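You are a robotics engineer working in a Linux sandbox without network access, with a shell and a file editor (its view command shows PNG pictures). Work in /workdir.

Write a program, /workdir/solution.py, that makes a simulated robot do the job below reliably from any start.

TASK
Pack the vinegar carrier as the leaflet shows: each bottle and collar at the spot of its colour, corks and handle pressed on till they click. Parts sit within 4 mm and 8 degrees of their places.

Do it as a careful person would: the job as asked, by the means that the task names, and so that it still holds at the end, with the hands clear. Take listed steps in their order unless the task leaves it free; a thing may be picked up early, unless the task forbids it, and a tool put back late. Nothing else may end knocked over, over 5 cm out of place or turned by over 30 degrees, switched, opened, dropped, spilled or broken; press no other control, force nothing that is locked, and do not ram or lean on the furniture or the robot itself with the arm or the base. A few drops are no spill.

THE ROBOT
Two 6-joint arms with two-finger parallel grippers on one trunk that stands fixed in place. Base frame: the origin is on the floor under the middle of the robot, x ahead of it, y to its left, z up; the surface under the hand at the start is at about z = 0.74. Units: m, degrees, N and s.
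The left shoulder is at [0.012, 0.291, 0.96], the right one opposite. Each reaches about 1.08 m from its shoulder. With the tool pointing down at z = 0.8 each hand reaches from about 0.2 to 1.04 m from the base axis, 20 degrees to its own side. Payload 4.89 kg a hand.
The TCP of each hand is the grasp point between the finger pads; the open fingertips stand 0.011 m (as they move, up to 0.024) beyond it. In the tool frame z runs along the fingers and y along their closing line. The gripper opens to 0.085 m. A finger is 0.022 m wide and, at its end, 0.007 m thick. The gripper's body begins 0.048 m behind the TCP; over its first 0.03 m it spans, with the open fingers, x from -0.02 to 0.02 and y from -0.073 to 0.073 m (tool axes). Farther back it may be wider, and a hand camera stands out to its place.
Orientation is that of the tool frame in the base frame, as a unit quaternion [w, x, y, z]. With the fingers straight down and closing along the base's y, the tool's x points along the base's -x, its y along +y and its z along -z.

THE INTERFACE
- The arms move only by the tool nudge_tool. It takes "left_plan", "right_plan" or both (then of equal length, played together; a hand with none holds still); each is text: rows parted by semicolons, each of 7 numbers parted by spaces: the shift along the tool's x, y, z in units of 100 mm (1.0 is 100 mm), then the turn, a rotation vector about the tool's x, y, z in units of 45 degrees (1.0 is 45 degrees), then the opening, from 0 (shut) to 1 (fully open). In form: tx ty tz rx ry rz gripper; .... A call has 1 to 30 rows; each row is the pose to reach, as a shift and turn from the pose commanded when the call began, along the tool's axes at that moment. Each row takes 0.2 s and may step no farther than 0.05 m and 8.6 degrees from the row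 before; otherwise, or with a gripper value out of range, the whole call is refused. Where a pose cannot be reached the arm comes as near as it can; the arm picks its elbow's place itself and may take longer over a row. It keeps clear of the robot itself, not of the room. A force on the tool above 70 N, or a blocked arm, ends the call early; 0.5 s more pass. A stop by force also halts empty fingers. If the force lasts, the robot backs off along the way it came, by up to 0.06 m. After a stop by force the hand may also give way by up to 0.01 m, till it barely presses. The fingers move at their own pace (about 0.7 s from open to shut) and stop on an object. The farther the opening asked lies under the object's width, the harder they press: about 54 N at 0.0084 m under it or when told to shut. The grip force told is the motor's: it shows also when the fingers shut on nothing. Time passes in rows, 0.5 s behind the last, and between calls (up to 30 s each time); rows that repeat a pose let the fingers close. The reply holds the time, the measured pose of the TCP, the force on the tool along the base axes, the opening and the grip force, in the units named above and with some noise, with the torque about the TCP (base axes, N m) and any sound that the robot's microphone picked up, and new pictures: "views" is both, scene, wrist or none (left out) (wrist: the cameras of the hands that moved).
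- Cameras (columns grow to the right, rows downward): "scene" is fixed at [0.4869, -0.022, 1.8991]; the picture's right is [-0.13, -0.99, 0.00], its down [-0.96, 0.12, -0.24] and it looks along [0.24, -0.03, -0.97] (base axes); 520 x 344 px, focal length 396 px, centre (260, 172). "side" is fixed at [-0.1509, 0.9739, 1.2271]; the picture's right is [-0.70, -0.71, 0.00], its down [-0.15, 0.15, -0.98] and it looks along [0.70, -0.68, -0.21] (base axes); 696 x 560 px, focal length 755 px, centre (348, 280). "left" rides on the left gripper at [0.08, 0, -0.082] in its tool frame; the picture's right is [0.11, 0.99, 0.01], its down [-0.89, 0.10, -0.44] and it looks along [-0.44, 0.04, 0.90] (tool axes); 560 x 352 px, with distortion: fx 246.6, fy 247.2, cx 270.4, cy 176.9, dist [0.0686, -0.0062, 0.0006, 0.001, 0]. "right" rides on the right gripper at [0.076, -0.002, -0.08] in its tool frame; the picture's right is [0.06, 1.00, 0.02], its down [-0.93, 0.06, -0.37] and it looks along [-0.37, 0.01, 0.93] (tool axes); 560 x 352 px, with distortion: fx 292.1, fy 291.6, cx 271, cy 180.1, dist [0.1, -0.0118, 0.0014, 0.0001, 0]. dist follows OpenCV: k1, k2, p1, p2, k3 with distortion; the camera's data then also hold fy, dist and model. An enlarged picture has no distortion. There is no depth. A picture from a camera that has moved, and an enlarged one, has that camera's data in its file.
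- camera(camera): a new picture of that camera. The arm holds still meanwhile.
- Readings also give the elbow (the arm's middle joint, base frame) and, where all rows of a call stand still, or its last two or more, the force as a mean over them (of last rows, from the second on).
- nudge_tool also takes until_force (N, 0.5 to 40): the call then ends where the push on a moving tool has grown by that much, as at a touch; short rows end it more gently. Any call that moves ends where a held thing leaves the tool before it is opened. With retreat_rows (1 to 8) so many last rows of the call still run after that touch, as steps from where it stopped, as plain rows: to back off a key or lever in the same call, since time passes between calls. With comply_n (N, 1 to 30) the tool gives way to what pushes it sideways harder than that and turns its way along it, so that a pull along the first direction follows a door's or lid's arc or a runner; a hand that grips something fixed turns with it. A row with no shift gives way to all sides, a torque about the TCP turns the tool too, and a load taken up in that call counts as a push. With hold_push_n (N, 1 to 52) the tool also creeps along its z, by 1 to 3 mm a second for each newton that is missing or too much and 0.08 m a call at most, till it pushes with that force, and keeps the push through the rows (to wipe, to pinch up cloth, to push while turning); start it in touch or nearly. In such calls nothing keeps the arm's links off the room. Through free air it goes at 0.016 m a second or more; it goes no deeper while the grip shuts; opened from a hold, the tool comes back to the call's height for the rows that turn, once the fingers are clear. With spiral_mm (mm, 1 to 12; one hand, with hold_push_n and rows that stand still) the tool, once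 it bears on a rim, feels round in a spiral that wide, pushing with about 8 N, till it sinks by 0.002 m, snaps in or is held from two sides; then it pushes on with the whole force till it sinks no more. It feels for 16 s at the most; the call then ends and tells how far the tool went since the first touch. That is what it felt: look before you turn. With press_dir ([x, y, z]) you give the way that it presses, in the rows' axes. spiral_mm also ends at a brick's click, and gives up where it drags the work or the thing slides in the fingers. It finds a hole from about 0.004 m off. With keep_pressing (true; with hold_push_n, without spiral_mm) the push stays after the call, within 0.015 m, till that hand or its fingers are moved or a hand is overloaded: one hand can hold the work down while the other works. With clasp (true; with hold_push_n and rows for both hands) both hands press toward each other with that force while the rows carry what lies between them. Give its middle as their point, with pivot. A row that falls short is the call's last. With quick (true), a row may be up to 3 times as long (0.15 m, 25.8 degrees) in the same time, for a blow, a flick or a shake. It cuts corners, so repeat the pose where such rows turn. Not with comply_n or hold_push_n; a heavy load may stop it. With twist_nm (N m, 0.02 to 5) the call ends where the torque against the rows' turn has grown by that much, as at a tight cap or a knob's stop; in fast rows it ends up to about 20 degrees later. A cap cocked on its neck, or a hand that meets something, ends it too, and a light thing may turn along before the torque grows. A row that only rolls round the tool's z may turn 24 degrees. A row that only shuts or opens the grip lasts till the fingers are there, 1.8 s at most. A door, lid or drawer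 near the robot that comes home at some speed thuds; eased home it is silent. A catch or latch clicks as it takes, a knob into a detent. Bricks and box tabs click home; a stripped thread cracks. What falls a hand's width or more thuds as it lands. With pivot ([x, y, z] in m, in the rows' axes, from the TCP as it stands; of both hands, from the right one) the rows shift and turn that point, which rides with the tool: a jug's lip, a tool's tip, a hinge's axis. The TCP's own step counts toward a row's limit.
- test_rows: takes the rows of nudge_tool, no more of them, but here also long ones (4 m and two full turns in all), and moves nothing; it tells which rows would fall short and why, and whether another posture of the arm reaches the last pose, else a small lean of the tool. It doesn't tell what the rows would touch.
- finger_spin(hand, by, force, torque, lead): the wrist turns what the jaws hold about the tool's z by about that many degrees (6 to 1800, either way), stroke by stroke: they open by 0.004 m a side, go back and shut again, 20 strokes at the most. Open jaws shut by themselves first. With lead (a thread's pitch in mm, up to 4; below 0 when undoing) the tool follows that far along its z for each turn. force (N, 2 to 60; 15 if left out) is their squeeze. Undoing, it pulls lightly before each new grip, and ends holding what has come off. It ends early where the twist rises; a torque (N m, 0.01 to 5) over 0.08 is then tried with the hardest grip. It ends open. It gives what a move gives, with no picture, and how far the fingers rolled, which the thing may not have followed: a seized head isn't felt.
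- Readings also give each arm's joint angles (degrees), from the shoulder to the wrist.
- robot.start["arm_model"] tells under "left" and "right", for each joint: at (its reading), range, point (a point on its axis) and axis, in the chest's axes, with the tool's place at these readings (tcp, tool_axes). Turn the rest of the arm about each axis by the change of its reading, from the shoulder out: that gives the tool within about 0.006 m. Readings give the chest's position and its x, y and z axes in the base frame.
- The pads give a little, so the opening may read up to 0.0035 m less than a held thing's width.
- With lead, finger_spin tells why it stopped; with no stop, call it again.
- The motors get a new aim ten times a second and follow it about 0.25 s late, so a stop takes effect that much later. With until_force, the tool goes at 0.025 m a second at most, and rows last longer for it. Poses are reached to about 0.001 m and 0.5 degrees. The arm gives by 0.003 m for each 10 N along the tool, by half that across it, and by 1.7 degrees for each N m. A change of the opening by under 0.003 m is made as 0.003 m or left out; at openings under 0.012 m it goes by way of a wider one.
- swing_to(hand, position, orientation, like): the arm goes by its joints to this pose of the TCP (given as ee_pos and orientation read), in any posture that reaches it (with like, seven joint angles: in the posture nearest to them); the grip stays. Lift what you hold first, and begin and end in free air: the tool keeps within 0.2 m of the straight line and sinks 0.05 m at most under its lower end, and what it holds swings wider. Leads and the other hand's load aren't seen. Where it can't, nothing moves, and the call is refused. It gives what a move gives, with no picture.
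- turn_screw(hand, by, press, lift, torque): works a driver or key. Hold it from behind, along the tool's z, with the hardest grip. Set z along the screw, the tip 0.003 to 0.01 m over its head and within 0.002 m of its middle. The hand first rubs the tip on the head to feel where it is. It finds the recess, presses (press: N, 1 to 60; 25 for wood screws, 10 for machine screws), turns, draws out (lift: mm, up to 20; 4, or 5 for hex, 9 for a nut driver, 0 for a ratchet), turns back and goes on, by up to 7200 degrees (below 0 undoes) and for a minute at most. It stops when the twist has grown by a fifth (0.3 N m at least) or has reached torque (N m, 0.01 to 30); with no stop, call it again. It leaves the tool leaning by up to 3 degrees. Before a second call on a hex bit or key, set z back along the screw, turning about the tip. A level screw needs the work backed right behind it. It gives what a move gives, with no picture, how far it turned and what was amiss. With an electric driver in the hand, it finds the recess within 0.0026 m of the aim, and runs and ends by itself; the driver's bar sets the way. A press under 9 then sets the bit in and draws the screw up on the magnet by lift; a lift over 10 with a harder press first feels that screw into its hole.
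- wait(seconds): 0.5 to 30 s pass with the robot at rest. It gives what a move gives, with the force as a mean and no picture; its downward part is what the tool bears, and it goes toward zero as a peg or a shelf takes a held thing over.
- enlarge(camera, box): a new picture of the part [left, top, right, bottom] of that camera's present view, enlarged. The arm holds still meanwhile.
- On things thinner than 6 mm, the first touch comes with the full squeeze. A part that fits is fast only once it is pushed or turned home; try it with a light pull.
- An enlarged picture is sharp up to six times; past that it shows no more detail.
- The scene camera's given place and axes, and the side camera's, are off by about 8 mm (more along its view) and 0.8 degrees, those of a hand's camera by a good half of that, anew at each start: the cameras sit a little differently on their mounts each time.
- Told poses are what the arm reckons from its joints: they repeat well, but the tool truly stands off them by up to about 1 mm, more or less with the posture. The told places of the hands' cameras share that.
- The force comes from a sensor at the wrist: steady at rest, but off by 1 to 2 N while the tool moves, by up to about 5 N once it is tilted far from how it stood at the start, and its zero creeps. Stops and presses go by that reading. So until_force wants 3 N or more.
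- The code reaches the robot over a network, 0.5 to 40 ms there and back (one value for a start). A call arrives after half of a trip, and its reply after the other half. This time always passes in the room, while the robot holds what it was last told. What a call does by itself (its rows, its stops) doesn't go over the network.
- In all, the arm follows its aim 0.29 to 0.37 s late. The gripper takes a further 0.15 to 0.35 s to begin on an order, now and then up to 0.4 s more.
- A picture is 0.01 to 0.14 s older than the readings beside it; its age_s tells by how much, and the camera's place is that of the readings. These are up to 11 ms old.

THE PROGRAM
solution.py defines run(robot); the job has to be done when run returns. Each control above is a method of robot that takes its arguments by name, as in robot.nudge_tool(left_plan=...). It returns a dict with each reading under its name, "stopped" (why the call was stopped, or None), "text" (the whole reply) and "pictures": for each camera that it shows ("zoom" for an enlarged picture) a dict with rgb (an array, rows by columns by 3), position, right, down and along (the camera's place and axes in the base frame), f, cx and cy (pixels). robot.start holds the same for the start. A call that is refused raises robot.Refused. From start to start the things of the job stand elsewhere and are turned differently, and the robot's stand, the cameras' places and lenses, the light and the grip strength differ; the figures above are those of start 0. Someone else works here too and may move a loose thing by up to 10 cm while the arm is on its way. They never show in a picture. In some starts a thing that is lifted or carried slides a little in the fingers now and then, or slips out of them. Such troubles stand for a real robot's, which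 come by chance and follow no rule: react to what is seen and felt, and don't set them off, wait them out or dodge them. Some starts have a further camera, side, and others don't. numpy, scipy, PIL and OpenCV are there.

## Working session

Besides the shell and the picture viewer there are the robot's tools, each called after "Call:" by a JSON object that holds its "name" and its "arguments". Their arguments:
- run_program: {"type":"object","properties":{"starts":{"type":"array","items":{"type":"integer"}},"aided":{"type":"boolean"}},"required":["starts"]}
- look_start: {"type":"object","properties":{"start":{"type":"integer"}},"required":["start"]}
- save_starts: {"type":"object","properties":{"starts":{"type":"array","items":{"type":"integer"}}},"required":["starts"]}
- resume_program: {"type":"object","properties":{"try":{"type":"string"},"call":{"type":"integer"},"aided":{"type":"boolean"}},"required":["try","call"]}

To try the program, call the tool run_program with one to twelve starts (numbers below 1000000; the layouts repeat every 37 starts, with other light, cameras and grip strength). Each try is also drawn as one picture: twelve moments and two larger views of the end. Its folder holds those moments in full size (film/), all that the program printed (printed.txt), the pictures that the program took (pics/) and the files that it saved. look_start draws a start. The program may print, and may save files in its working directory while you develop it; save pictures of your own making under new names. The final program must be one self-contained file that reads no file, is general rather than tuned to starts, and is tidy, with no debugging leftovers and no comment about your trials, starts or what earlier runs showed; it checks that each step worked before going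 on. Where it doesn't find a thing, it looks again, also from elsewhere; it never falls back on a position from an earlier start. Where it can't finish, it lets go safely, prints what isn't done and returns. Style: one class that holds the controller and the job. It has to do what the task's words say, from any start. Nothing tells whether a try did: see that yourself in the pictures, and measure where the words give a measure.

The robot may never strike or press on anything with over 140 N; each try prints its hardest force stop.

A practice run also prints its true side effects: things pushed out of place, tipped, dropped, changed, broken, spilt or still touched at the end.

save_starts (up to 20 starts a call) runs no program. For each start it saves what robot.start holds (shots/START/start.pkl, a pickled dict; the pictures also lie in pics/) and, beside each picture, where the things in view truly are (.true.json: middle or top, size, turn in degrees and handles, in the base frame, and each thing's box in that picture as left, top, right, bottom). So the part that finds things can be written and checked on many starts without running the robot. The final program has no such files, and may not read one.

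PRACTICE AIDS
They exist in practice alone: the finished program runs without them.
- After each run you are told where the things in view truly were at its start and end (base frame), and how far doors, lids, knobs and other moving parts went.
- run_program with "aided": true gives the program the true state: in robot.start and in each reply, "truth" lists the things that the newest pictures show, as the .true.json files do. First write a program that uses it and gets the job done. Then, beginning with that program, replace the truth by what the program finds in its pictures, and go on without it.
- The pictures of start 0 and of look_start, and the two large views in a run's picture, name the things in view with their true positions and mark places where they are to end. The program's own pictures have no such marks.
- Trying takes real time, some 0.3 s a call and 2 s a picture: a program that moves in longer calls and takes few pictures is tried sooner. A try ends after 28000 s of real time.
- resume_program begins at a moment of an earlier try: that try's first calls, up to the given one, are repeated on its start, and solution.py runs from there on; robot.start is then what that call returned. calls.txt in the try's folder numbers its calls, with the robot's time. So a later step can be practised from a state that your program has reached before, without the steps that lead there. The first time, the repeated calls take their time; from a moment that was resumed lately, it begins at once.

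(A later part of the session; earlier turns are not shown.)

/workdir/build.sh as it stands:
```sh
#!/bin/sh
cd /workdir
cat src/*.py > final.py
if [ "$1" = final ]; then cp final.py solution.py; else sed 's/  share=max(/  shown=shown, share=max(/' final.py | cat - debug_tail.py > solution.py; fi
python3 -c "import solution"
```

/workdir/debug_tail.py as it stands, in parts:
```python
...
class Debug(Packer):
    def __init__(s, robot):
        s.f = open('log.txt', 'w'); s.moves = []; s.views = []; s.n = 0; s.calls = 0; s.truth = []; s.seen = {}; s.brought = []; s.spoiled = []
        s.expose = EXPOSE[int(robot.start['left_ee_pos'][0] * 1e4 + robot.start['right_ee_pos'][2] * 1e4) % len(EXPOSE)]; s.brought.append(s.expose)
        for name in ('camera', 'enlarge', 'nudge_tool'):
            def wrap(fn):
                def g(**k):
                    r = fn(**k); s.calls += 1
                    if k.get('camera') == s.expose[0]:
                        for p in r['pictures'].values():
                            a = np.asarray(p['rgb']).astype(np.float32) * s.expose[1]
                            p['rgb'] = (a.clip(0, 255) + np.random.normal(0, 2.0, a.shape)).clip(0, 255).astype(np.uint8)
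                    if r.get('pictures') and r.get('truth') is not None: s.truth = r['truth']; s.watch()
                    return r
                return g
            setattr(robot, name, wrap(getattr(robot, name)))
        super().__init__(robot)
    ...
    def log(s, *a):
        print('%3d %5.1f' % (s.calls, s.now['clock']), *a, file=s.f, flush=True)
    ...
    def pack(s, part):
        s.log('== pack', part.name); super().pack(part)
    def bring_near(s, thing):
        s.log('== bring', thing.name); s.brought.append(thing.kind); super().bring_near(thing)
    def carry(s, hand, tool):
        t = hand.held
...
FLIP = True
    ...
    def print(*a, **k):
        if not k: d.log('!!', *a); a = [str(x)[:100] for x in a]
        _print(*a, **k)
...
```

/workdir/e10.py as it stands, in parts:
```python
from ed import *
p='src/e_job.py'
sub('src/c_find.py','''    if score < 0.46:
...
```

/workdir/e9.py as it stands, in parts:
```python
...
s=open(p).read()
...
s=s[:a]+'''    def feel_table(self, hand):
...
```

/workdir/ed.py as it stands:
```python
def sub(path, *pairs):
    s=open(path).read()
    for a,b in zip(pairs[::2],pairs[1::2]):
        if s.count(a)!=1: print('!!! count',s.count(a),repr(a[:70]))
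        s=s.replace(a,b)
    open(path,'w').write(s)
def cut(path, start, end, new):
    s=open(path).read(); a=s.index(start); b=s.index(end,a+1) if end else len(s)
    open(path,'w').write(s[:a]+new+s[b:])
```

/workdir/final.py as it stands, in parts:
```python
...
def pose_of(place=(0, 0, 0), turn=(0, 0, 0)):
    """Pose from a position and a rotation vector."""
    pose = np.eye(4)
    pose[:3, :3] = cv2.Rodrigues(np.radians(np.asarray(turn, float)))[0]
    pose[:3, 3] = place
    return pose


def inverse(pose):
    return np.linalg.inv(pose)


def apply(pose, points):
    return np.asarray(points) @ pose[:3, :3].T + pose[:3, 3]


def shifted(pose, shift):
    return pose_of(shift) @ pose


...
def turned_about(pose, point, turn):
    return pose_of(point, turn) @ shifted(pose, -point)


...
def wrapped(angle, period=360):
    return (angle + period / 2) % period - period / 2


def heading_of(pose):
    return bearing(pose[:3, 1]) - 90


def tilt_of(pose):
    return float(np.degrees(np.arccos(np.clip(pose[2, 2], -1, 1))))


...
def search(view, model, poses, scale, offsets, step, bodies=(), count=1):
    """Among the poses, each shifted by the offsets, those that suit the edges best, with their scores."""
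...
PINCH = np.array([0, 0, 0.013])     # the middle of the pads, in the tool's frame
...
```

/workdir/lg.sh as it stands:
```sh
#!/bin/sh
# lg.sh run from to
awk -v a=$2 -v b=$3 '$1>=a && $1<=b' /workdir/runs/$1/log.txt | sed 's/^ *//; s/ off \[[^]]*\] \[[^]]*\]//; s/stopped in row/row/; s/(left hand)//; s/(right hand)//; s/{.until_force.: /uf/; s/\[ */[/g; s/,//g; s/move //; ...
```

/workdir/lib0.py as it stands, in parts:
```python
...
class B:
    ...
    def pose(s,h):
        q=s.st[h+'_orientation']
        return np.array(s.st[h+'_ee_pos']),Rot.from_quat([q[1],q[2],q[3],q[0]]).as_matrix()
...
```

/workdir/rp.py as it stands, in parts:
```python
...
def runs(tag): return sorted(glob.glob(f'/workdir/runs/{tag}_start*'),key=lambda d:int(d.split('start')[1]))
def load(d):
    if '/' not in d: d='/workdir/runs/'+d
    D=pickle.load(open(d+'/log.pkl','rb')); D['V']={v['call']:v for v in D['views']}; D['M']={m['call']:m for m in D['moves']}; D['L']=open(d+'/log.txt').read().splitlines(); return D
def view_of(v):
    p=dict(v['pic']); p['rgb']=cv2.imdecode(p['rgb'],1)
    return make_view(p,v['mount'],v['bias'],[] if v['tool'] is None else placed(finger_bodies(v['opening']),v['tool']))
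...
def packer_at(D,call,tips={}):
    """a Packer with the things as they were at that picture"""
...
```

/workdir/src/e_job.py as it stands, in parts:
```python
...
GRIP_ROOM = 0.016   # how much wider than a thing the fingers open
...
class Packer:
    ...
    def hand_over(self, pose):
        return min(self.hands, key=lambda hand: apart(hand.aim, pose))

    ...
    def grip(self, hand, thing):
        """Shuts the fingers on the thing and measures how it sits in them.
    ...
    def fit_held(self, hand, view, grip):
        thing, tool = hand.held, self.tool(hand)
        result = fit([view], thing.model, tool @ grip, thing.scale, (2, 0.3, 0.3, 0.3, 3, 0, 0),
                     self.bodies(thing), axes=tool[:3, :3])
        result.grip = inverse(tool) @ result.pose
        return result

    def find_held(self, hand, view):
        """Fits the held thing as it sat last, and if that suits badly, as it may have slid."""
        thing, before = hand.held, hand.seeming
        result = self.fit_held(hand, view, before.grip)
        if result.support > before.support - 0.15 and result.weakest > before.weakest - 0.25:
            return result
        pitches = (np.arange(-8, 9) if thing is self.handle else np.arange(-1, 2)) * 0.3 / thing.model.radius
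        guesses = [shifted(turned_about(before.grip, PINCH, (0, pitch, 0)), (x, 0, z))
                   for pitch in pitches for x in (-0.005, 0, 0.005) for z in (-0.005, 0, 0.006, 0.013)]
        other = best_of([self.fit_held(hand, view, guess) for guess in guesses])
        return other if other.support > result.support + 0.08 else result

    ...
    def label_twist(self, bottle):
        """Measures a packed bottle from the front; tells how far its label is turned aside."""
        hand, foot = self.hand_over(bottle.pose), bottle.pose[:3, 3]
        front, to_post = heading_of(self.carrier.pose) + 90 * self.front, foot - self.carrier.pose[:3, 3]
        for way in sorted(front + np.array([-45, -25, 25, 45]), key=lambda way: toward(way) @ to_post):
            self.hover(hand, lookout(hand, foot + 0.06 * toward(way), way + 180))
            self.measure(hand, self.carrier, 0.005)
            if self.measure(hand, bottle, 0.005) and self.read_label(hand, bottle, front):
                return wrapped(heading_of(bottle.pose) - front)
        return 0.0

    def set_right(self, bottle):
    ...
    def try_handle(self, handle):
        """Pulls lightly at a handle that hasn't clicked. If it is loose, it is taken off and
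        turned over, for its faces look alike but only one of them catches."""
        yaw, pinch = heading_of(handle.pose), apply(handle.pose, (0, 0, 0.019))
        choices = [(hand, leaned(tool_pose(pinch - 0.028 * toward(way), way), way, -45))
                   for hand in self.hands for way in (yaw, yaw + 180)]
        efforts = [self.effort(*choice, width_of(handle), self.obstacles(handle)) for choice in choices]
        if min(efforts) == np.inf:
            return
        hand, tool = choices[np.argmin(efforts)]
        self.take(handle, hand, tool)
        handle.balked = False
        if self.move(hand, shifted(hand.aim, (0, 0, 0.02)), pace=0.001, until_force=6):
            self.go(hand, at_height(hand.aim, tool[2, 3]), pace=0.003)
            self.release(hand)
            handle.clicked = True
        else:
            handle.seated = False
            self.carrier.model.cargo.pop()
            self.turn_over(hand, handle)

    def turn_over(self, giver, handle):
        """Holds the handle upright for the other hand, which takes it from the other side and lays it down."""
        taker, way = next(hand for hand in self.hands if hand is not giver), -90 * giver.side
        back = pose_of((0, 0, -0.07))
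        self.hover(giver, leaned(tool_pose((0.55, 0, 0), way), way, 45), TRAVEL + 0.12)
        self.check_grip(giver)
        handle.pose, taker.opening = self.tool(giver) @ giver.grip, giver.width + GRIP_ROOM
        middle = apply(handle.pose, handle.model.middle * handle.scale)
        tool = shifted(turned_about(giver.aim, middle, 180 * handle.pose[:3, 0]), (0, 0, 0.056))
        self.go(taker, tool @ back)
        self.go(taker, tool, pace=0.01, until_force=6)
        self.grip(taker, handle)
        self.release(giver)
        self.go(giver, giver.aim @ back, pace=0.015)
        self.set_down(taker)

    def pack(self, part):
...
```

```bash
cd /workdir && grep "== twist" runs/036_start135/log.txt; N=$(grep "skipped" runs/036_start137/log.txt | head -1 | awk '{print $1}'); awk -v a=$N -v b=$((N+24)) '$1>=a && $1<=b' runs/036_start137/log.txt | tr -s ' ' | sed 's/\[ /[/g' | cut -c1-165
```

```text
 93 140.6 == twist red bottle 0.9 true 1.1 off 0.7
121 176.1 == twist yellow bottle 0.5 true 1.2 off 0.5
156 218.5 == twist green bottle -4.9 true 0.3 off 0.8
172 240.2 == twist green bottle -0.2 true 5.3 off 0.6
472 604.9 measure right handle True sup 0.60/0.52 sh 1.00 [599.8 151.2 948.5] d [0.8 -0. ] err [-0.2 0.2 -2.2] tilt 0 yaw -0.1
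472 604.9 !! Setback: skipped
472 604.9 == pack handle
473 609.1 move r 16 [320.1 -419.5 1117. ] off [0.1 0.5 -3. ] [0.3 0. 0.1] F [0.5, 1.2, -0.6] op 40.4/40.8 g 0.1 
474 611.9 move l 11 [545.4 177.5 1037.2] off [0.1 -0.5 -0.4] [0.2 -0.2 0.2] F [-0.1, 0.0, 0.1] op 28.4/28.4 g 0.0 
475 611.9 measure left carrier True sup 0.83/0.76 sh 0.84 [599.4 151.5 737.6] d [0.4 0.3] err [0.4 0.5 -0.4] tilt 0 yaw -0.4
477 615.6 move l 9 [572. 150.7 1037.5] off [0.1 -0.3 -0.1] [0.2 -0.2 -0.2] F [-1.8, 0.7, -0.3] op 40.4/40.8 g 0.1 
478 616.4 move l 1 [572.2 151. 1014.7] off [0.3 0. -0.1] [0.1 0.2 0.2] F [-1.6, 0.2, -0.3] op 40.4/40.8 g 0.1 
479 616.4 measure left handle True sup 0.99/0.98 sh 0.55 [598.4 151.5 948.5] d [-1.6 0.2] err [-1.6 0.5 -2.2] tilt 0 yaw 0.1
480 617.4 move l 2 [570.5 151. 995.7] off [0.1 0.1 -0.1] [0.1 0.2 -0.3] F [-2.0, 0.1, -0.5] op 40.4/40.8 g 0.1 
481 619.6 move l 8 [570.6 151.1 967.2] off [0.2 0.2 -0.3] [0.1 0.1 -0.2] F [-1.6, -0.1, -0.1] op 40.4/40.8 g 0.0 {'until_force': 6} 
482 621.4 move l 3 [570.5 151.1 967.1] off [0. 0.1 -0.4] [0.1 -0.4 -0.2] F [-1.7, 0.3, -0.1] op 24.8/0.0 g 63.0 
483 621.4 took handle sup 1.00/1.00 sh 0.52 [-27.2 -0.1 -12.3] d [-0.2 -0.1 0. ] raw [0. 0. 0.] -0.0 err [-0.5 0.4 -2.2] tilt 0 yaw 0.0
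484 626.0 move l 20 [570.6 150.6 987.1] off [0.1 -0.4 -0.3] [-0. -0.3 0. ] F [-1.5, -0.1, -1.4] op 24.8/0.0 g 62.4 {'until_force': 6} 
485 627.6 move l 5 [570.7 150.7 1157.8] off [0.2 -0.2 0.2] [0. 0.1 -0.1] F [-1.4, 0.1, -1.2] op 24.8/0.0 g 63.0 
486 632.7 move l 22 [551. 0.1 1157.5] off [1. 0.1 -0.1] [-0.3 -0.1 0.1] F [0.1, 2.4, -0.6] op 24.8/0.0 g 62.8 
487 632.7 grip handle sup 0.99/0.98 sh 0.52 [-27.2 -0.1 -12.3] d [0. 0. 0.] raw [-0.2 0.1 -0. ] 0.3 err [-0.1 -2.2 -0.5] tilt 90 yaw 45.9
488 637.5 move r 17 [551.8 -70.5 1261.3] off [0.2 -0.4 -1.6] [-0.2 0.3 -0. ] F [-0.5, 0.3, 0.7] op 40.4/40.8 g 0.1 
489 640.9 move r 7 [551.4 -21.3 1212.1] off [-0. -0.8 -1.4] [0.2 -0.2 -0. ] F [-0.7, 0.2, 1.1] op 40.4/40.8 g 0.0 {'until_force': 6} 
490 643.5 move r 3 [551.8 -21.3 1212. ] off [0.4 -0.6 -1.2] [0.2 -0. 0. ] F [-3.3, -1.1, 1.6] op 24.8/0.0 g 62.3 
491 643.5 took handle sup 0.58/0.37 sh 0.75 [10.3 -0.3 27.4] d [-0.9 -0.3 0.8] raw [0. 0. 0.] 0.0 err [1.1 -1. -0.5] tilt 90 yaw -17.0
492 645.1 move l 3 [550.5 0.1 1157.3] off [0.2 0.1 -0.3] [-0.2 0.1 0.1] F [0.3, 1.8, 0.2] op 40.4/40.8 g 0.1 
493 646.7 move l 5 [550.5 50.2 1207.1] off [0.2 0.6 0.2] [-0. -0. 0.1] F [0.0, 1.5, 0.1] op 40.4/40.8 g 0.1 
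493 646.7 !! Setback: there is no free place for the handle
494 647.9 move r 3 [552.2 -21.2 1212. ] off [0.7 -0.4 -0.9] [0.1 -0.1 -0. ] F [-1.0, 0.6, 1.7] op 24.8/0.0 g 62.4 
494 647.9 !! Setback: there is no free place for the handle
495 649.1 move r 3 [552.2 -21.2 1212. ] off [0.5 -0.3 -0.7] [0.1 -0.1 -0. ] F [-1.3, 0.4, 1.5] op 24.8/0.0 g 62.8 
495 649.1 !! Setback: there is no free place for the handle
496 650.2 move r 3 [552.2 -21.2 1212. ] off [0.4 -0.2 -0.5] [0.1 -0.1 -0. ] F [-1.1, 0.4, 1.6] op 24.8/0.0 g 63.3 
496 650.2 !! Setback: there is no free place for the handle
```

```bash
cd /workdir && python3 - <<'EOF'
from ed import sub
sub('src/e_job.py','''way), way, -45))
''','''way), way, -45) @ pose_of(-PINCH))
''','''        handle.pose, taker.opening = self.tool(giver) @ giver.grip, giver.width + GRIP_ROOM
        middle = apply(handle.pose, handle.model.middle * handle.scale)
        tool = shifted(turned_about(giver.aim, middle, 180 * handle.pose[:3, 0]), (0, 0, 0.056))
''','''        handle.pose = self.tool(giver) @ giver.grip @ pose_of(2 * handle.model.middle * handle.scale, (180, 0, 0))
        tool = shifted(handle.pose @ inverse(giver.grip), (0, 0, 0.056))
        taker.opening = giver.width + GRIP_ROOM
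''')
import glob,re,numpy as np
R=[]
for f in sorted(glob.glob('runs/03[1-6]*/log.txt')):
    seen=set()
    for l in open(f):
        m=re.search(r'== twist (\w+) bottle (\S+) true (\S+)',l)
        if m and m.group(3)!='False':
            R.append((float(m.group(2)),float(m.group(3)),m.group(1) not in seen)); seen.add(m.group(1))
            if abs(R[-1][0]-R[-1][1])>2 or abs(R[-1][1])>3.5: print(f[5:-8],l.strip())
R=np.array(R); print(len(R),R[:,2].sum())
EOF
```

```text
031_start29 186 269.3 == twist green bottle 3.2 true 5.6 off 0.5
031_start30 165 234.8 == twist red bottle -5.3 true -4.6 off 0.9
031_start57 216 344.9 == twist green bottle 0.0 true 75.8 off 1.5
031_start58 161 211.6 == twist green bottle -4.9 true -4.6 off 0.3
031_start60 109 155.6 == twist yellow bottle 0.0 true -3.6 off 1.3
032_start57 147 212.3 == twist green bottle 2.5 true 3.6 off 2.1
032_start64 187 266.4 == twist red bottle -7.1 true -6.6 off 0.5
033_start67 100 154.8 == twist green bottle -4.1 true -4.6 off 1.3
033_start67 196 263.0 == twist red bottle -4.7 true 0.4 off 0.7
033_start67 214 293.4 == twist red bottle 4.7 true 5.4 off 0.6
033_start67 230 313.2 == twist red bottle 7.1 true 0.4 off 0.4
033_start67 248 344.3 == twist red bottle -8.1 true -6.6 off 0.7
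034_start103 186 279.7 == twist green bottle 8.9 true 9.4 off 1.3
034_start104 161 236.6 == twist yellow bottle -3.7 true -0.7 off 0.1
034_start104 191 274.2 == twist yellow bottle 0.0 true 2.3 off 0.0
034_start132 148 211.6 == twist green bottle -2.8 true -0.3 off 0.6
035_start134 389 490.6 == twist green bottle 8.0 true 7.6 off 1.4
035_start134 466 589.4 == twist red bottle 3.7 true 4.7 off 0.6
036_start135 156 218.5 == twist green bottle -4.9 true 0.3 off 0.8
036_start135 172 240.2 == twist green bottle -0.2 true 5.3 off 0.6
119 105.0
```

```bash
cd /workdir && python3 - <<'EOF'
from ed import sub
sub('src/e_job.py','''        """Measures a packed bottle from the front; tells how far its label is turned aside."""
        hand, foot = self.hand_over(bottle.pose), bottle.pose[:3, 3]
''','''        """Measures a packed bottle from the front; tells how far its label is turned aside.
        Unless that is little, it is read from several places."""
        hand, foot, twists = self.hand_over(bottle.pose), bottle.pose[:3, 3], []
''','''                return wrapped(heading_of(bottle.pose) - front)
        return 0.0
''','''                twists.append(wrapped(heading_of(bottle.pose) - front))
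                if abs(twists[0]) < 2.5:
                    break
        return np.median(twists or [0.0])
''')
sub('debug_tail.py','''        s.log('== pack', part.name); super().pack(part)
''','''        s.log('== pack', part.name); super().pack(part)
        if FLIP and part is s.handle and 'pull' not in s.brought:
            s.brought += ['pull', 'flip']; part.balked = True; part.clicked = False; raise RuntimeError('unheard')
''')
EOF
./build.sh
```

```text
(no output)
```

Call:
{"name": "run_program", "arguments": {"starts": [135,137,67], "aided": true}}

```text
start 135: the program ran to its end; ended at 588 s after 453 calls; force stops 0; side effects: none; picture: runs/037_start135/film.png
truly, at the start (base frame, m): bottle carrier middle [0.654, 0.113, 0.86], turned 3.0 degrees; raspberry vinegar bottle middle [0.641, 0.206, 0.834], turned -84.0 degrees; red neck collar middle [0.483, -0.263, 0.753], turned -44.0 degrees; tarragon vinegar bottle middle [0.577, 0.393, 0.834], turned 81.0 degrees; green neck collar middle [0.662, -0.045, 0.753], turned -9.0 degrees; honey vinegar bottle middle [0.87, 0.276, 0.834], turned -45.0 degrees; yellow neck collar middle [0.541, -0.061, 0.753], turned -12.0 degrees; cork stopper middle [0.816, 0.029, 0.76], turned -30.0 degrees; cork stopper middle [0.535, 0.175, 0.76], turned -84.0 degrees; cork stopper middle [0.54, -0.013, 0.76], turned 111.0 degrees; oak handle middle [0.787, -0.127, 0.753], turned -90.0 degrees; leaflet middle [0.962, -0.251, 0.886], turned -88.0 degrees
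truly, at the end (base frame, m): bottle carrier middle [0.655, 0.113, 0.86], turned 3.0 degrees; raspberry vinegar bottle middle [0.59, 0.111, 0.843], turned 2.0 degrees; red neck collar middle [0.59, 0.111, 0.9], turned -47.0 degrees; tarragon vinegar bottle middle [0.654, 0.112, 0.843], turned 3.0 degrees; green neck collar middle [0.655, 0.112, 0.9], turned -25.0 degrees; honey vinegar bottle middle [0.72, 0.117, 0.843], turned 4.0 degrees; yellow neck collar middle [0.72, 0.117, 0.9], turned -102.0 degrees; cork stopper middle [0.654, 0.112, 0.93], turned -42.0 degrees; cork stopper middle [0.72, 0.117, 0.93], turned -60.0 degrees; cork stopper middle [0.59, 0.111, 0.93], turned 83.0 degrees; oak handle middle [0.655, 0.113, 0.966], turned -177.0 degrees
Setback: unheard
The carrier is packed.
off 1.4/-1 1.4/0 1.3/1 1.6 1.4 T3 1.6 1.4 1.4 1.3 0.3
calls 453 clock 588.0 cpu 38 ('none', 1.0) pull flip

start 137: the program ran to its end; ended at 757 s after 552 calls; force stops 0; side effects: none; picture: runs/037_start137/film.png
truly, at the start (base frame, m): bottle carrier middle [0.779, 0.166, 0.852], turned 169.0 degrees; raspberry vinegar bottle middle [0.743, 0.479, 0.826], turned 61.0 degrees; red neck collar middle [0.806, -0.189, 0.746], turned -94.0 degrees; tarragon vinegar bottle middle [0.638, 0.279, 0.826], turned -105.0 degrees; green neck collar middle [0.699, 0.061, 0.746], turned 166.0 degrees; honey vinegar bottle middle [0.789, 0.308, 0.826], turned -166.0 degrees; yellow neck collar middle [0.756, -0.209, 0.746], turned 157.0 degrees; cork stopper middle [0.468, -0.136, 0.752], turned 83.0 degrees; cork stopper middle [0.864, -0.214, 0.752], turned -91.0 degrees; cork stopper middle [0.573, 0.029, 0.752], turned 145.0 degrees; oak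 handle middle [0.842, -0.008, 0.746], turned -60.0 degrees
truly, at the end (base frame, m): bottle carrier middle [0.6, 0.152, 0.852], turned -179.0 degrees; raspberry vinegar bottle middle [0.664, 0.153, 0.835], turned 179.0 degrees; red neck collar middle [0.664, 0.153, 0.892], turned -98.0 degrees; tarragon vinegar bottle middle [0.599, 0.152, 0.835], turned -179.0 degrees; green neck collar middle [0.6, 0.152, 0.892], turned -69.0 degrees; honey vinegar bottle middle [0.535, 0.152, 0.835], turned -180.0 degrees; yellow neck collar middle [0.536, 0.152, 0.892], turned 153.0 degrees; cork stopper middle [0.664, 0.153, 0.921], turned 63.0 degrees; cork stopper middle [0.535, 0.152, 0.921], turned -95.0 degrees; cork stopper middle [0.599, 0.152, 0.921], turned 116.0 degrees; oak handle middle [0.6, 0.152, 0.958], turned -179.0 degrees
Setback: skipped
Setback: the handle did not click
Setback: unheard
The carrier is packed.
off 0.3/-2 1.0/0 1.2/-1 0.9 0.8 1.1 0.8 1.3 1.4 0.6
calls 552 clock 757.1 cpu 38 ('none', 1.0) carrier flip pull flip

start 67: the program ran to its end; ended at 874 s after 607 calls; force stops 0; side effects: none; picture: runs/037_start67/film.png
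truly, at the start (base frame, m): bottle carrier middle [0.647, 0.091, 0.844], turned 27.0 degrees; raspberry vinegar bottle middle [0.692, 0.436, 0.819], turned 160.0 degrees; red neck collar middle [0.856, -0.262, 0.739], turned 4.0 degrees; tarragon vinegar bottle middle [0.601, 0.241, 0.819], turned 100.0 degrees; green neck collar middle [0.628, -0.081, 0.739], turned 65.0 degrees; honey vinegar bottle middle [0.74, 0.28, 0.819], turned 21.0 degrees; yellow neck collar middle [0.782, -0.208, 0.739], turned -79.0 degrees; cork stopper middle [0.713, -0.072, 0.746], turned 19.0 degrees; cork stopper middle [0.71, -0.228, 0.746], turned 143.0 degrees; cork stopper middle [0.9, 0.072, 0.745], turned -174.0 degrees; oak handle middle [0.818, -0.034, 0.739], turned -80.0 degrees
truly, at the end (base frame, m): bottle carrier middle [0.645, 0.089, 0.844], turned 27.0 degrees; raspberry vinegar bottle middle [0.589, 0.062, 0.827], turned 27.0 degrees; red neck collar middle [0.589, 0.062, 0.884], turned 31.0 degrees; tarragon vinegar bottle middle [0.647, 0.089, 0.827], turned 27.0 degrees; green neck collar middle [0.647, 0.089, 0.884], turned 76.0 degrees; honey vinegar bottle middle [0.704, 0.119, 0.827], turned 28.0 degrees; yellow neck collar middle [0.704, 0.119, 0.884], turned -58.0 degrees; cork stopper middle [0.647, 0.089, 0.913], turned 4.0 degrees; cork stopper middle [0.704, 0.119, 0.913], turned -165.0 degrees; cork stopper middle [0.589, 0.062, 0.913], turned -138.0 degrees; oak handle middle [0.645, 0.089, 0.948], turned 26.0 degrees
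Setback: the green collar has left the fingers
Setback: the green collar has left the fingers
Setback: skipped
Setback: the handle did not click
Setback: stopped in row 6 (right hand): the held thing left the tool; the commanded pose is now the 
Setback: the handle was not felt in its place
Setback: the handle was not felt in its place
Setback: unheard
The carrier is packed.
off 1.1/0 2.0/0 3.3/1 1.1 2.0 3.3 1.2 2.1 3.3 0.4
calls 607 clock 874.3 cpu 48 ('none', 1.0) flip pull flip
```

```bash
cd /workdir && for s in 135 137; do N=$(grep "unheard" runs/037_start$s/log.txt | head -1 | awk '{print $1}'); ./lg.sh 037_start$s $((N+9)) $((N+15)) | cut -c1-110; echo; done; N=$(grep "held thing left" runs/037_start67/log.txt | tail -1 | awk '{print $1}'); ./lg.sh 037_start67 $((N-3)) 610 | grep -v "^... [lr] .*g [0-9.]* $" | cut -c1-130; grep "== twist" runs/037_start67/log.txt
```

```text
445 l 5 [634.5 111.9 984.6] F [-0.3 -0.7 0.0] op 40.6/40.9 g 0.1 uf6} 
446 l 3 [634.6 111.9 984.8] F [-0.3 -0.9 0.6] op 25.0/0.0 g 89.7 
447 took handle sup 0.91/0.88 sh 0.53 [-27.5 0.1 1. ] d [0.2 0.1 0.5] raw [0. 0. 0.] -0.0 err [-1.7 0. -1.3] t
448 l 20 [634.6 111.8 984.8] F [-0.4 -0.5 0.1] op 25.0/0.0 g 89.2 uf6} row 4 : touch 
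449 l 1 [634.6 111.8 984.8] F [-0.4 -0.4 0.2] op 25.0/0.0 g 89.9 
450 l 3 [634.6 111.9 984.8] F [-0.6 -0.5 0.1] op 41.3/40.9 g 0.0 
451 l 2 [635. 112.5 1045.1] F [-0.2 -0.6 0.2] op 41.3/40.9 g 0.0 

543 l 2 [581.1 151.8 996.4] F [-1.7 -0.2 0.1] op 41.2/40.8 g 0.2 
544 l 5 [581.2 151.9 976.7] F [-1.4 0.1 0.2] op 41.2/40.8 g 0.1 uf6} 
545 l 3 [581.3 151.8 976.7] F [-1.5 -0.7 0.5] op 24.8/0.0 g 62.7 
546 took handle sup 0.83/0.78 sh 0.46 [-26.2 -0.3 1.3] d [0.7 -0.3 0.7] raw [0. 0. 0.] 0.0 err [-1.1 -0.3 -0.8
547 l 20 [581.2 151.7 976.7] F [-1.5 -0.3 0.3] op 24.8/0.0 g 62.8 uf6} row 4 : touch 
548 l 1 [581.2 151.7 976.7] F [-2.0 -0.2 0.3] op 24.8/0.0 g 62.6 
549 l 3 [581.1 151.8 977.7] F [-1.5 0.2 -0.2] op 41.2/40.8 g 0.1 

535 took handle sup 0.91/0.87 sh 0.60 [-26.8 -0.1 19.2] d [-0.9 -0. 0. ] raw [0. 0. 0.] -0.0 err [-0.2 -1.7 0.5] tilt 0 yaw 0.3
537 r 6 [606.1 -82.7 1023.5] F [-0.3 -0.1 -1.0] op 0.0/0.0 g 57.3 thud row 6 : the held thing left the tool 
537 !! Setback: row 6 : the held thing left the tool; the commanded pose is now the measured one
539 == pack handle
541 ** moved oak handle [601. -82. 749.] by 81 tilt 8
542 M scene handle True sup 0.96/0.95 sh 0.79 [607. -74.2 731.4] d [5.3 7. ] err [6. 7.8 -9.5] tilt 8 yaw 0.1
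544 M right handle True sup 0.69/0.59 sh 0.85 [604.2 -80.6 731.4] d [2.7 0.8] err [3.2 1.4 -9.5] tilt 8 yaw 2.1
548 M right handle True sup 0.61/0.50 sh 0.82 [599. -81.4 731.4] d [-5.2 -0.8] err [-2. 0.6 -9.5] tilt 8 yaw 0.1
550 r 5 [611.5 -103.8 758.8] F [-0.1 -0.2 -0.4] op 40.0/40.4 g 0.0 uf6} 
552 took handle sup 0.63/0.56 sh 0.55 [-25.8 -0. 19.3] d [-0.2 -0. 0. ] raw [0. 0. 0.] 0.0 err [-1.4 1.5 -9.5] tilt 7 yaw 0.1
556 ** moved oak handle [664. -14. 1022.] by 9 tilt 7
556 grip handle sup 0.60/0.48 sh 0.61 [-25.8 -0. 19.3] d [0. 0. 0.] raw [0.3 -0.1 0.1] 0.4 err [1.1 0.7 -10.3] tilt 7 yaw -0.4
557 M right carrier True sup 0.63/0.59 sh 0.71 [645.8 92.1 731.4] d [-0.6 1.6] err [0.8 2.1 -0.4] tilt 0 yaw -1.4
560 r 10 [623.3 80.6 975.9] F [-0.8 1.5 0.0] op 25.3/0.0 g 93.4 uf4} 
561 r 5 [623.2 80.6 966.3] F [-1.0 -0.2 4.8] op 25.3/0.0 g 93.8 uf10} 
565 ** moved oak handle [645. 90. 957.] by 8 tilt 5
565 M right handle True sup 0.79/0.77 sh 1.00 [646.2 91.7 939. ] d [-0. 0.6] err [1.2 1.7 -9.9] tilt 5 yaw -0.9
568 r 5 [646.5 90.9 989.6] F [-0.3 -0.2 1.1] op 0.0/0.0 g 83.6 uf5} row 3 : touch 
568 !! Setback: the handle was not felt in its place
568 == pack handle
572 M scene carrier True sup 0.90/0.78 sh 1.00 [655. 95.1 731.4] d [6.3 3.2] err [10. 6.1 -0.4] tilt 0 yaw -0.5
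574 M left carrier True sup 0.94/0.91 sh 0.92 [645.7 88.6 731.4] d [0.2 -0.5] err [0.7 -0.4 -0.4] tilt 0 yaw -0.8
578 l 5 [645.6 89. 989.7] F [1.0 -0.1 -1.4] op 0.0/0.0 g 74.6 uf5} row 3 : touch 
578 !! Setback: the handle was not felt in its place
578 == pack handle
582 M scene carrier True sup 0.91/0.76 sh 1.00 [655. 94.5 731.4] d [7.1 3.4] err [10. 5.5 -0.4] tilt 0 yaw -0.5
584 M left carrier True sup 0.96/0.94 sh 0.93 [646. 89.2 731.4] d [0.5 0.1] err [1. 0.2 -0.4] tilt 0 yaw -0.6
588 l 5 [645.8 89. 981.9] F [0.1 -0.9 0.8] op 0.0/0.0 g 83.0 uf5} row 5 : touch 
589 l 8 [645.9 88.7 980.3] F [-6.7 0.5 53.2] op 0.0/0.0 g 83.7 {'hold_push_n': 52} snap 
590 !! Setback: unheard
590 == pack handle
593 M left carrier True sup 0.95/0.93 sh 0.93 [645.8 89.2 731.4] d [0.2 0. ] err [-0.2 0.2 -0.4] tilt 0 yaw -0.6
597 M left handle True sup 1.00/1.00 sh 0.52 [645.4 89.1 939. ] d [-0.3 -0.6] err [-0.6 0.1 -0.9] tilt 0 yaw 0.4
599 l 5 [629.1 80.4 967.1] F [0.8 -2.1 1.3] op 40.7/40.4 g 0.0 uf6} 
601 took handle sup 0.94/0.91 sh 0.49 [-26.5 0. 1.6] d [0.7 0. 0.7] raw [0. 0. 0.] 0.0 err [-1.3 -0.5 -0.9] tilt 0 yaw 0.3
602 l 20 [628.9 80.8 967.1] F [1.4 -1.4 1.3] op 24.4/0.0 g 93.6 uf6} row 4 : touch 
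606 !! The carrier is packed.
607 !! calls 607 clock 874.3 cpu 48 ('none' 1.0) flip pull flip
100 155.8 == twist green bottle -0.0 true -0.6 off 0.9
144 197.4 == twist yellow bottle 0.0 true 1.4 off 0.4
185 255.0 == twist red bottle -1.4 true 0.5 off 0.7
```

```bash
cd /workdir && python3 - <<'EOF'
from ed import sub
sub('src/e_job.py','''        if result.support > before.support - 0.15 and result.weakest > before.weakest - 0.25:
''','''        enough = max(before.support - 0.15, 0.75 * (thing is self.handle))
        if result.support > enough and result.weakest > before.weakest - 0.25:
''')
EOF
./build.sh final; cat > w24.py <<'EOF'
from rp import *
import time
for d in sum([runs('%03d'%k) for k in range(23,38)],[]):
    try: L=open(d+'/log.txt').read().splitlines()
    except: continue
    ls=[l for l in L if ' grip handle sup' in l and float(l.split('sup ')[1][:4])<0.78]
    if not ls: continue
    D=load(d)
    for l in ls:
        c=int(l.split()[0]); v=D['V'][c]; P=packer_at(D,c); h=[h for h in P.hands if h.name==v['cam']][0]
        P.tool=lambda h:v['tool']; h.held=P.handle; h.grip=v['grip']; w=view_of(v); h.seeming=P.fit_held(h,w,h.grip); t=time.time()
        r=P.find_held(h,w); g=r.grip@inverse(h.seeming.grip)@h.grip
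        T=[x for x in v['truth'] if 'handle' in x['name']][0]
        print(d[14:],c,'%.2f -> %.2f'%(h.seeming.support,r.support),'tilt %.1f true %.1f'%(tilt_of(v['tool']@g),T['tilt']),(apply(v['tool']@g,P.handle.model.middle*P.handle.scale)-T['centre'])*1000,'%.1fs'%(time.time()-t))
EOF
python3 w24.py
```

```text
023_start78 347 0.38 -> 0.94 tilt 23.1 true 17.0 [ 0.18 -0.05 -1.46] 3.3s
024_start88 358 0.76 -> 0.84 tilt 0.1 true 0.0 [-1.53 -3.34 -0.89] 0.0s
024_start89 361 0.63 -> 0.91 tilt 1.7 true 3.0 [ 0.11 -0.92 -0.14] 3.8s
024_start89 370 0.85 -> 0.87 tilt 0.5 true 1.0 [ 1.31 -0.34 -2.5 ] 0.0s
037_start67 450 0.71 -> 0.93 tilt 2.8 true 180.0 [ 0.17 -5.55 -3.57] 3.2s
037_start67 556 0.71 -> 0.91 tilt 7.8 true 7.0 [ 0.1   0.91 -4.65] 3.6s
```

```bash
cd /workdir && sed -i "s/,'%.1fs'%(time.time()-t))/,'direct %.1f'%tilt_of(v['tool']@r.grip),(apply(v['tool']@r.grip,P.handle.model.middle*P.handle.scale)-T['centre'])*1000,'logged',(apply(v['tool']@h.grip,P.handle.model.middle*P.handle.scale)-T['centre'])*1000)/" w24.py && python3 w24.py; grep -h "took handle\|grip handle\|measure . *handle\|measure right handle" runs/037_start67/log.txt | head -5 | tr -s ' ' | cut -c1-150; grep -h "took handle" runs/02[3-9]*/log.txt runs/03*/log.txt | sed 's/.*sup //; s/\/.*//' | sort | head -12 | tr '\n' ' '
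```

```text
023_start78 347 0.38 -> 0.94 tilt 23.1 true 17.0 [ 0.18 -0.05 -1.46] direct 16.4 [ 0.07  0.9  -1.85] logged [-1.04  1.9  19.  ]
024_start88 358 0.76 -> 0.84 tilt 0.1 true 0.0 [-1.53 -3.34 -0.89] direct 0.5 [-1.12  0.3  -0.66] logged [-1.39 -3.38 -0.54]
024_start89 361 0.63 -> 0.91 tilt 1.7 true 3.0 [ 0.11 -0.92 -0.14] direct 2.9 [ 0.08 -0.53 -0.66] logged [ 0.41 -0.53  2.71]
024_start89 370 0.85 -> 0.87 tilt 0.5 true 1.0 [ 1.31 -0.34 -2.5 ] direct 0.9 [ 0.89 -0.08 -1.51] logged [ 1.61 -0.28 -3.05]
037_start67 450 0.71 -> 0.93 tilt 2.8 true 180.0 [ 0.17 -5.55 -3.57] direct 1.2 [-0.08 -3.12 -6.28] logged [-0.24 -2.58  1.04]
037_start67 556 0.71 -> 0.91 tilt 7.8 true 7.0 [ 0.1   0.91 -4.65] direct 6.5 [-0.45  1.06 -4.69] logged [  1.07   0.73 -10.27]
190 263.1 measure right handle True sup 0.99/0.98 sh 1.00 [817. -35. 731.4] d [ 2.7 -2.8] err [-1. -1. 0.5] tilt 0 yaw 0.3
404 535.9 measure right handle True sup 0.99/0.99 sh 1.00 [816.9 -34.9 731.4] d [-0.1 0.1] err [-1.1 -0.9 0.5] tilt 0 yaw 0.5
408 540.9 measure right handle True sup 0.91/0.77 sh 0.81 [816.9 -33.2 731.4] d [-0. 1.7] err [-1.1 0.8 0.5] tilt 0 yaw 0.3
412 546.0 took handle sup 0.91/0.88 sh 0.60 [-26.9 0.5 18.8] d [-0.5 0.5 -0. ] raw [0. 0. 0.] -0.0 err [-1.5 1. 0.5] tilt 0 yaw 0.4
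416 552.0 grip handle sup 0.89/0.86 sh 0.60 [-26.9 0.5 18.8] d [0. 0. 0.] raw [ 0.3 -0.1 0.3] 0.2 err [ 0.6 1. -0.4] tilt 0 yaw 0.6
0.58 0.58 0.63 0.67 0.76 0.83 0.84 0.84 0.85 0.85 0.85 0.85 
```

```bash
cd /workdir && sed -i "s/^FLIP = .*/FLIP = False/" debug_tail.py && sed -i "s/; s.brought.append(s.expose)//" debug_tail.py && ./build.sh
```

```text
(no output)
```

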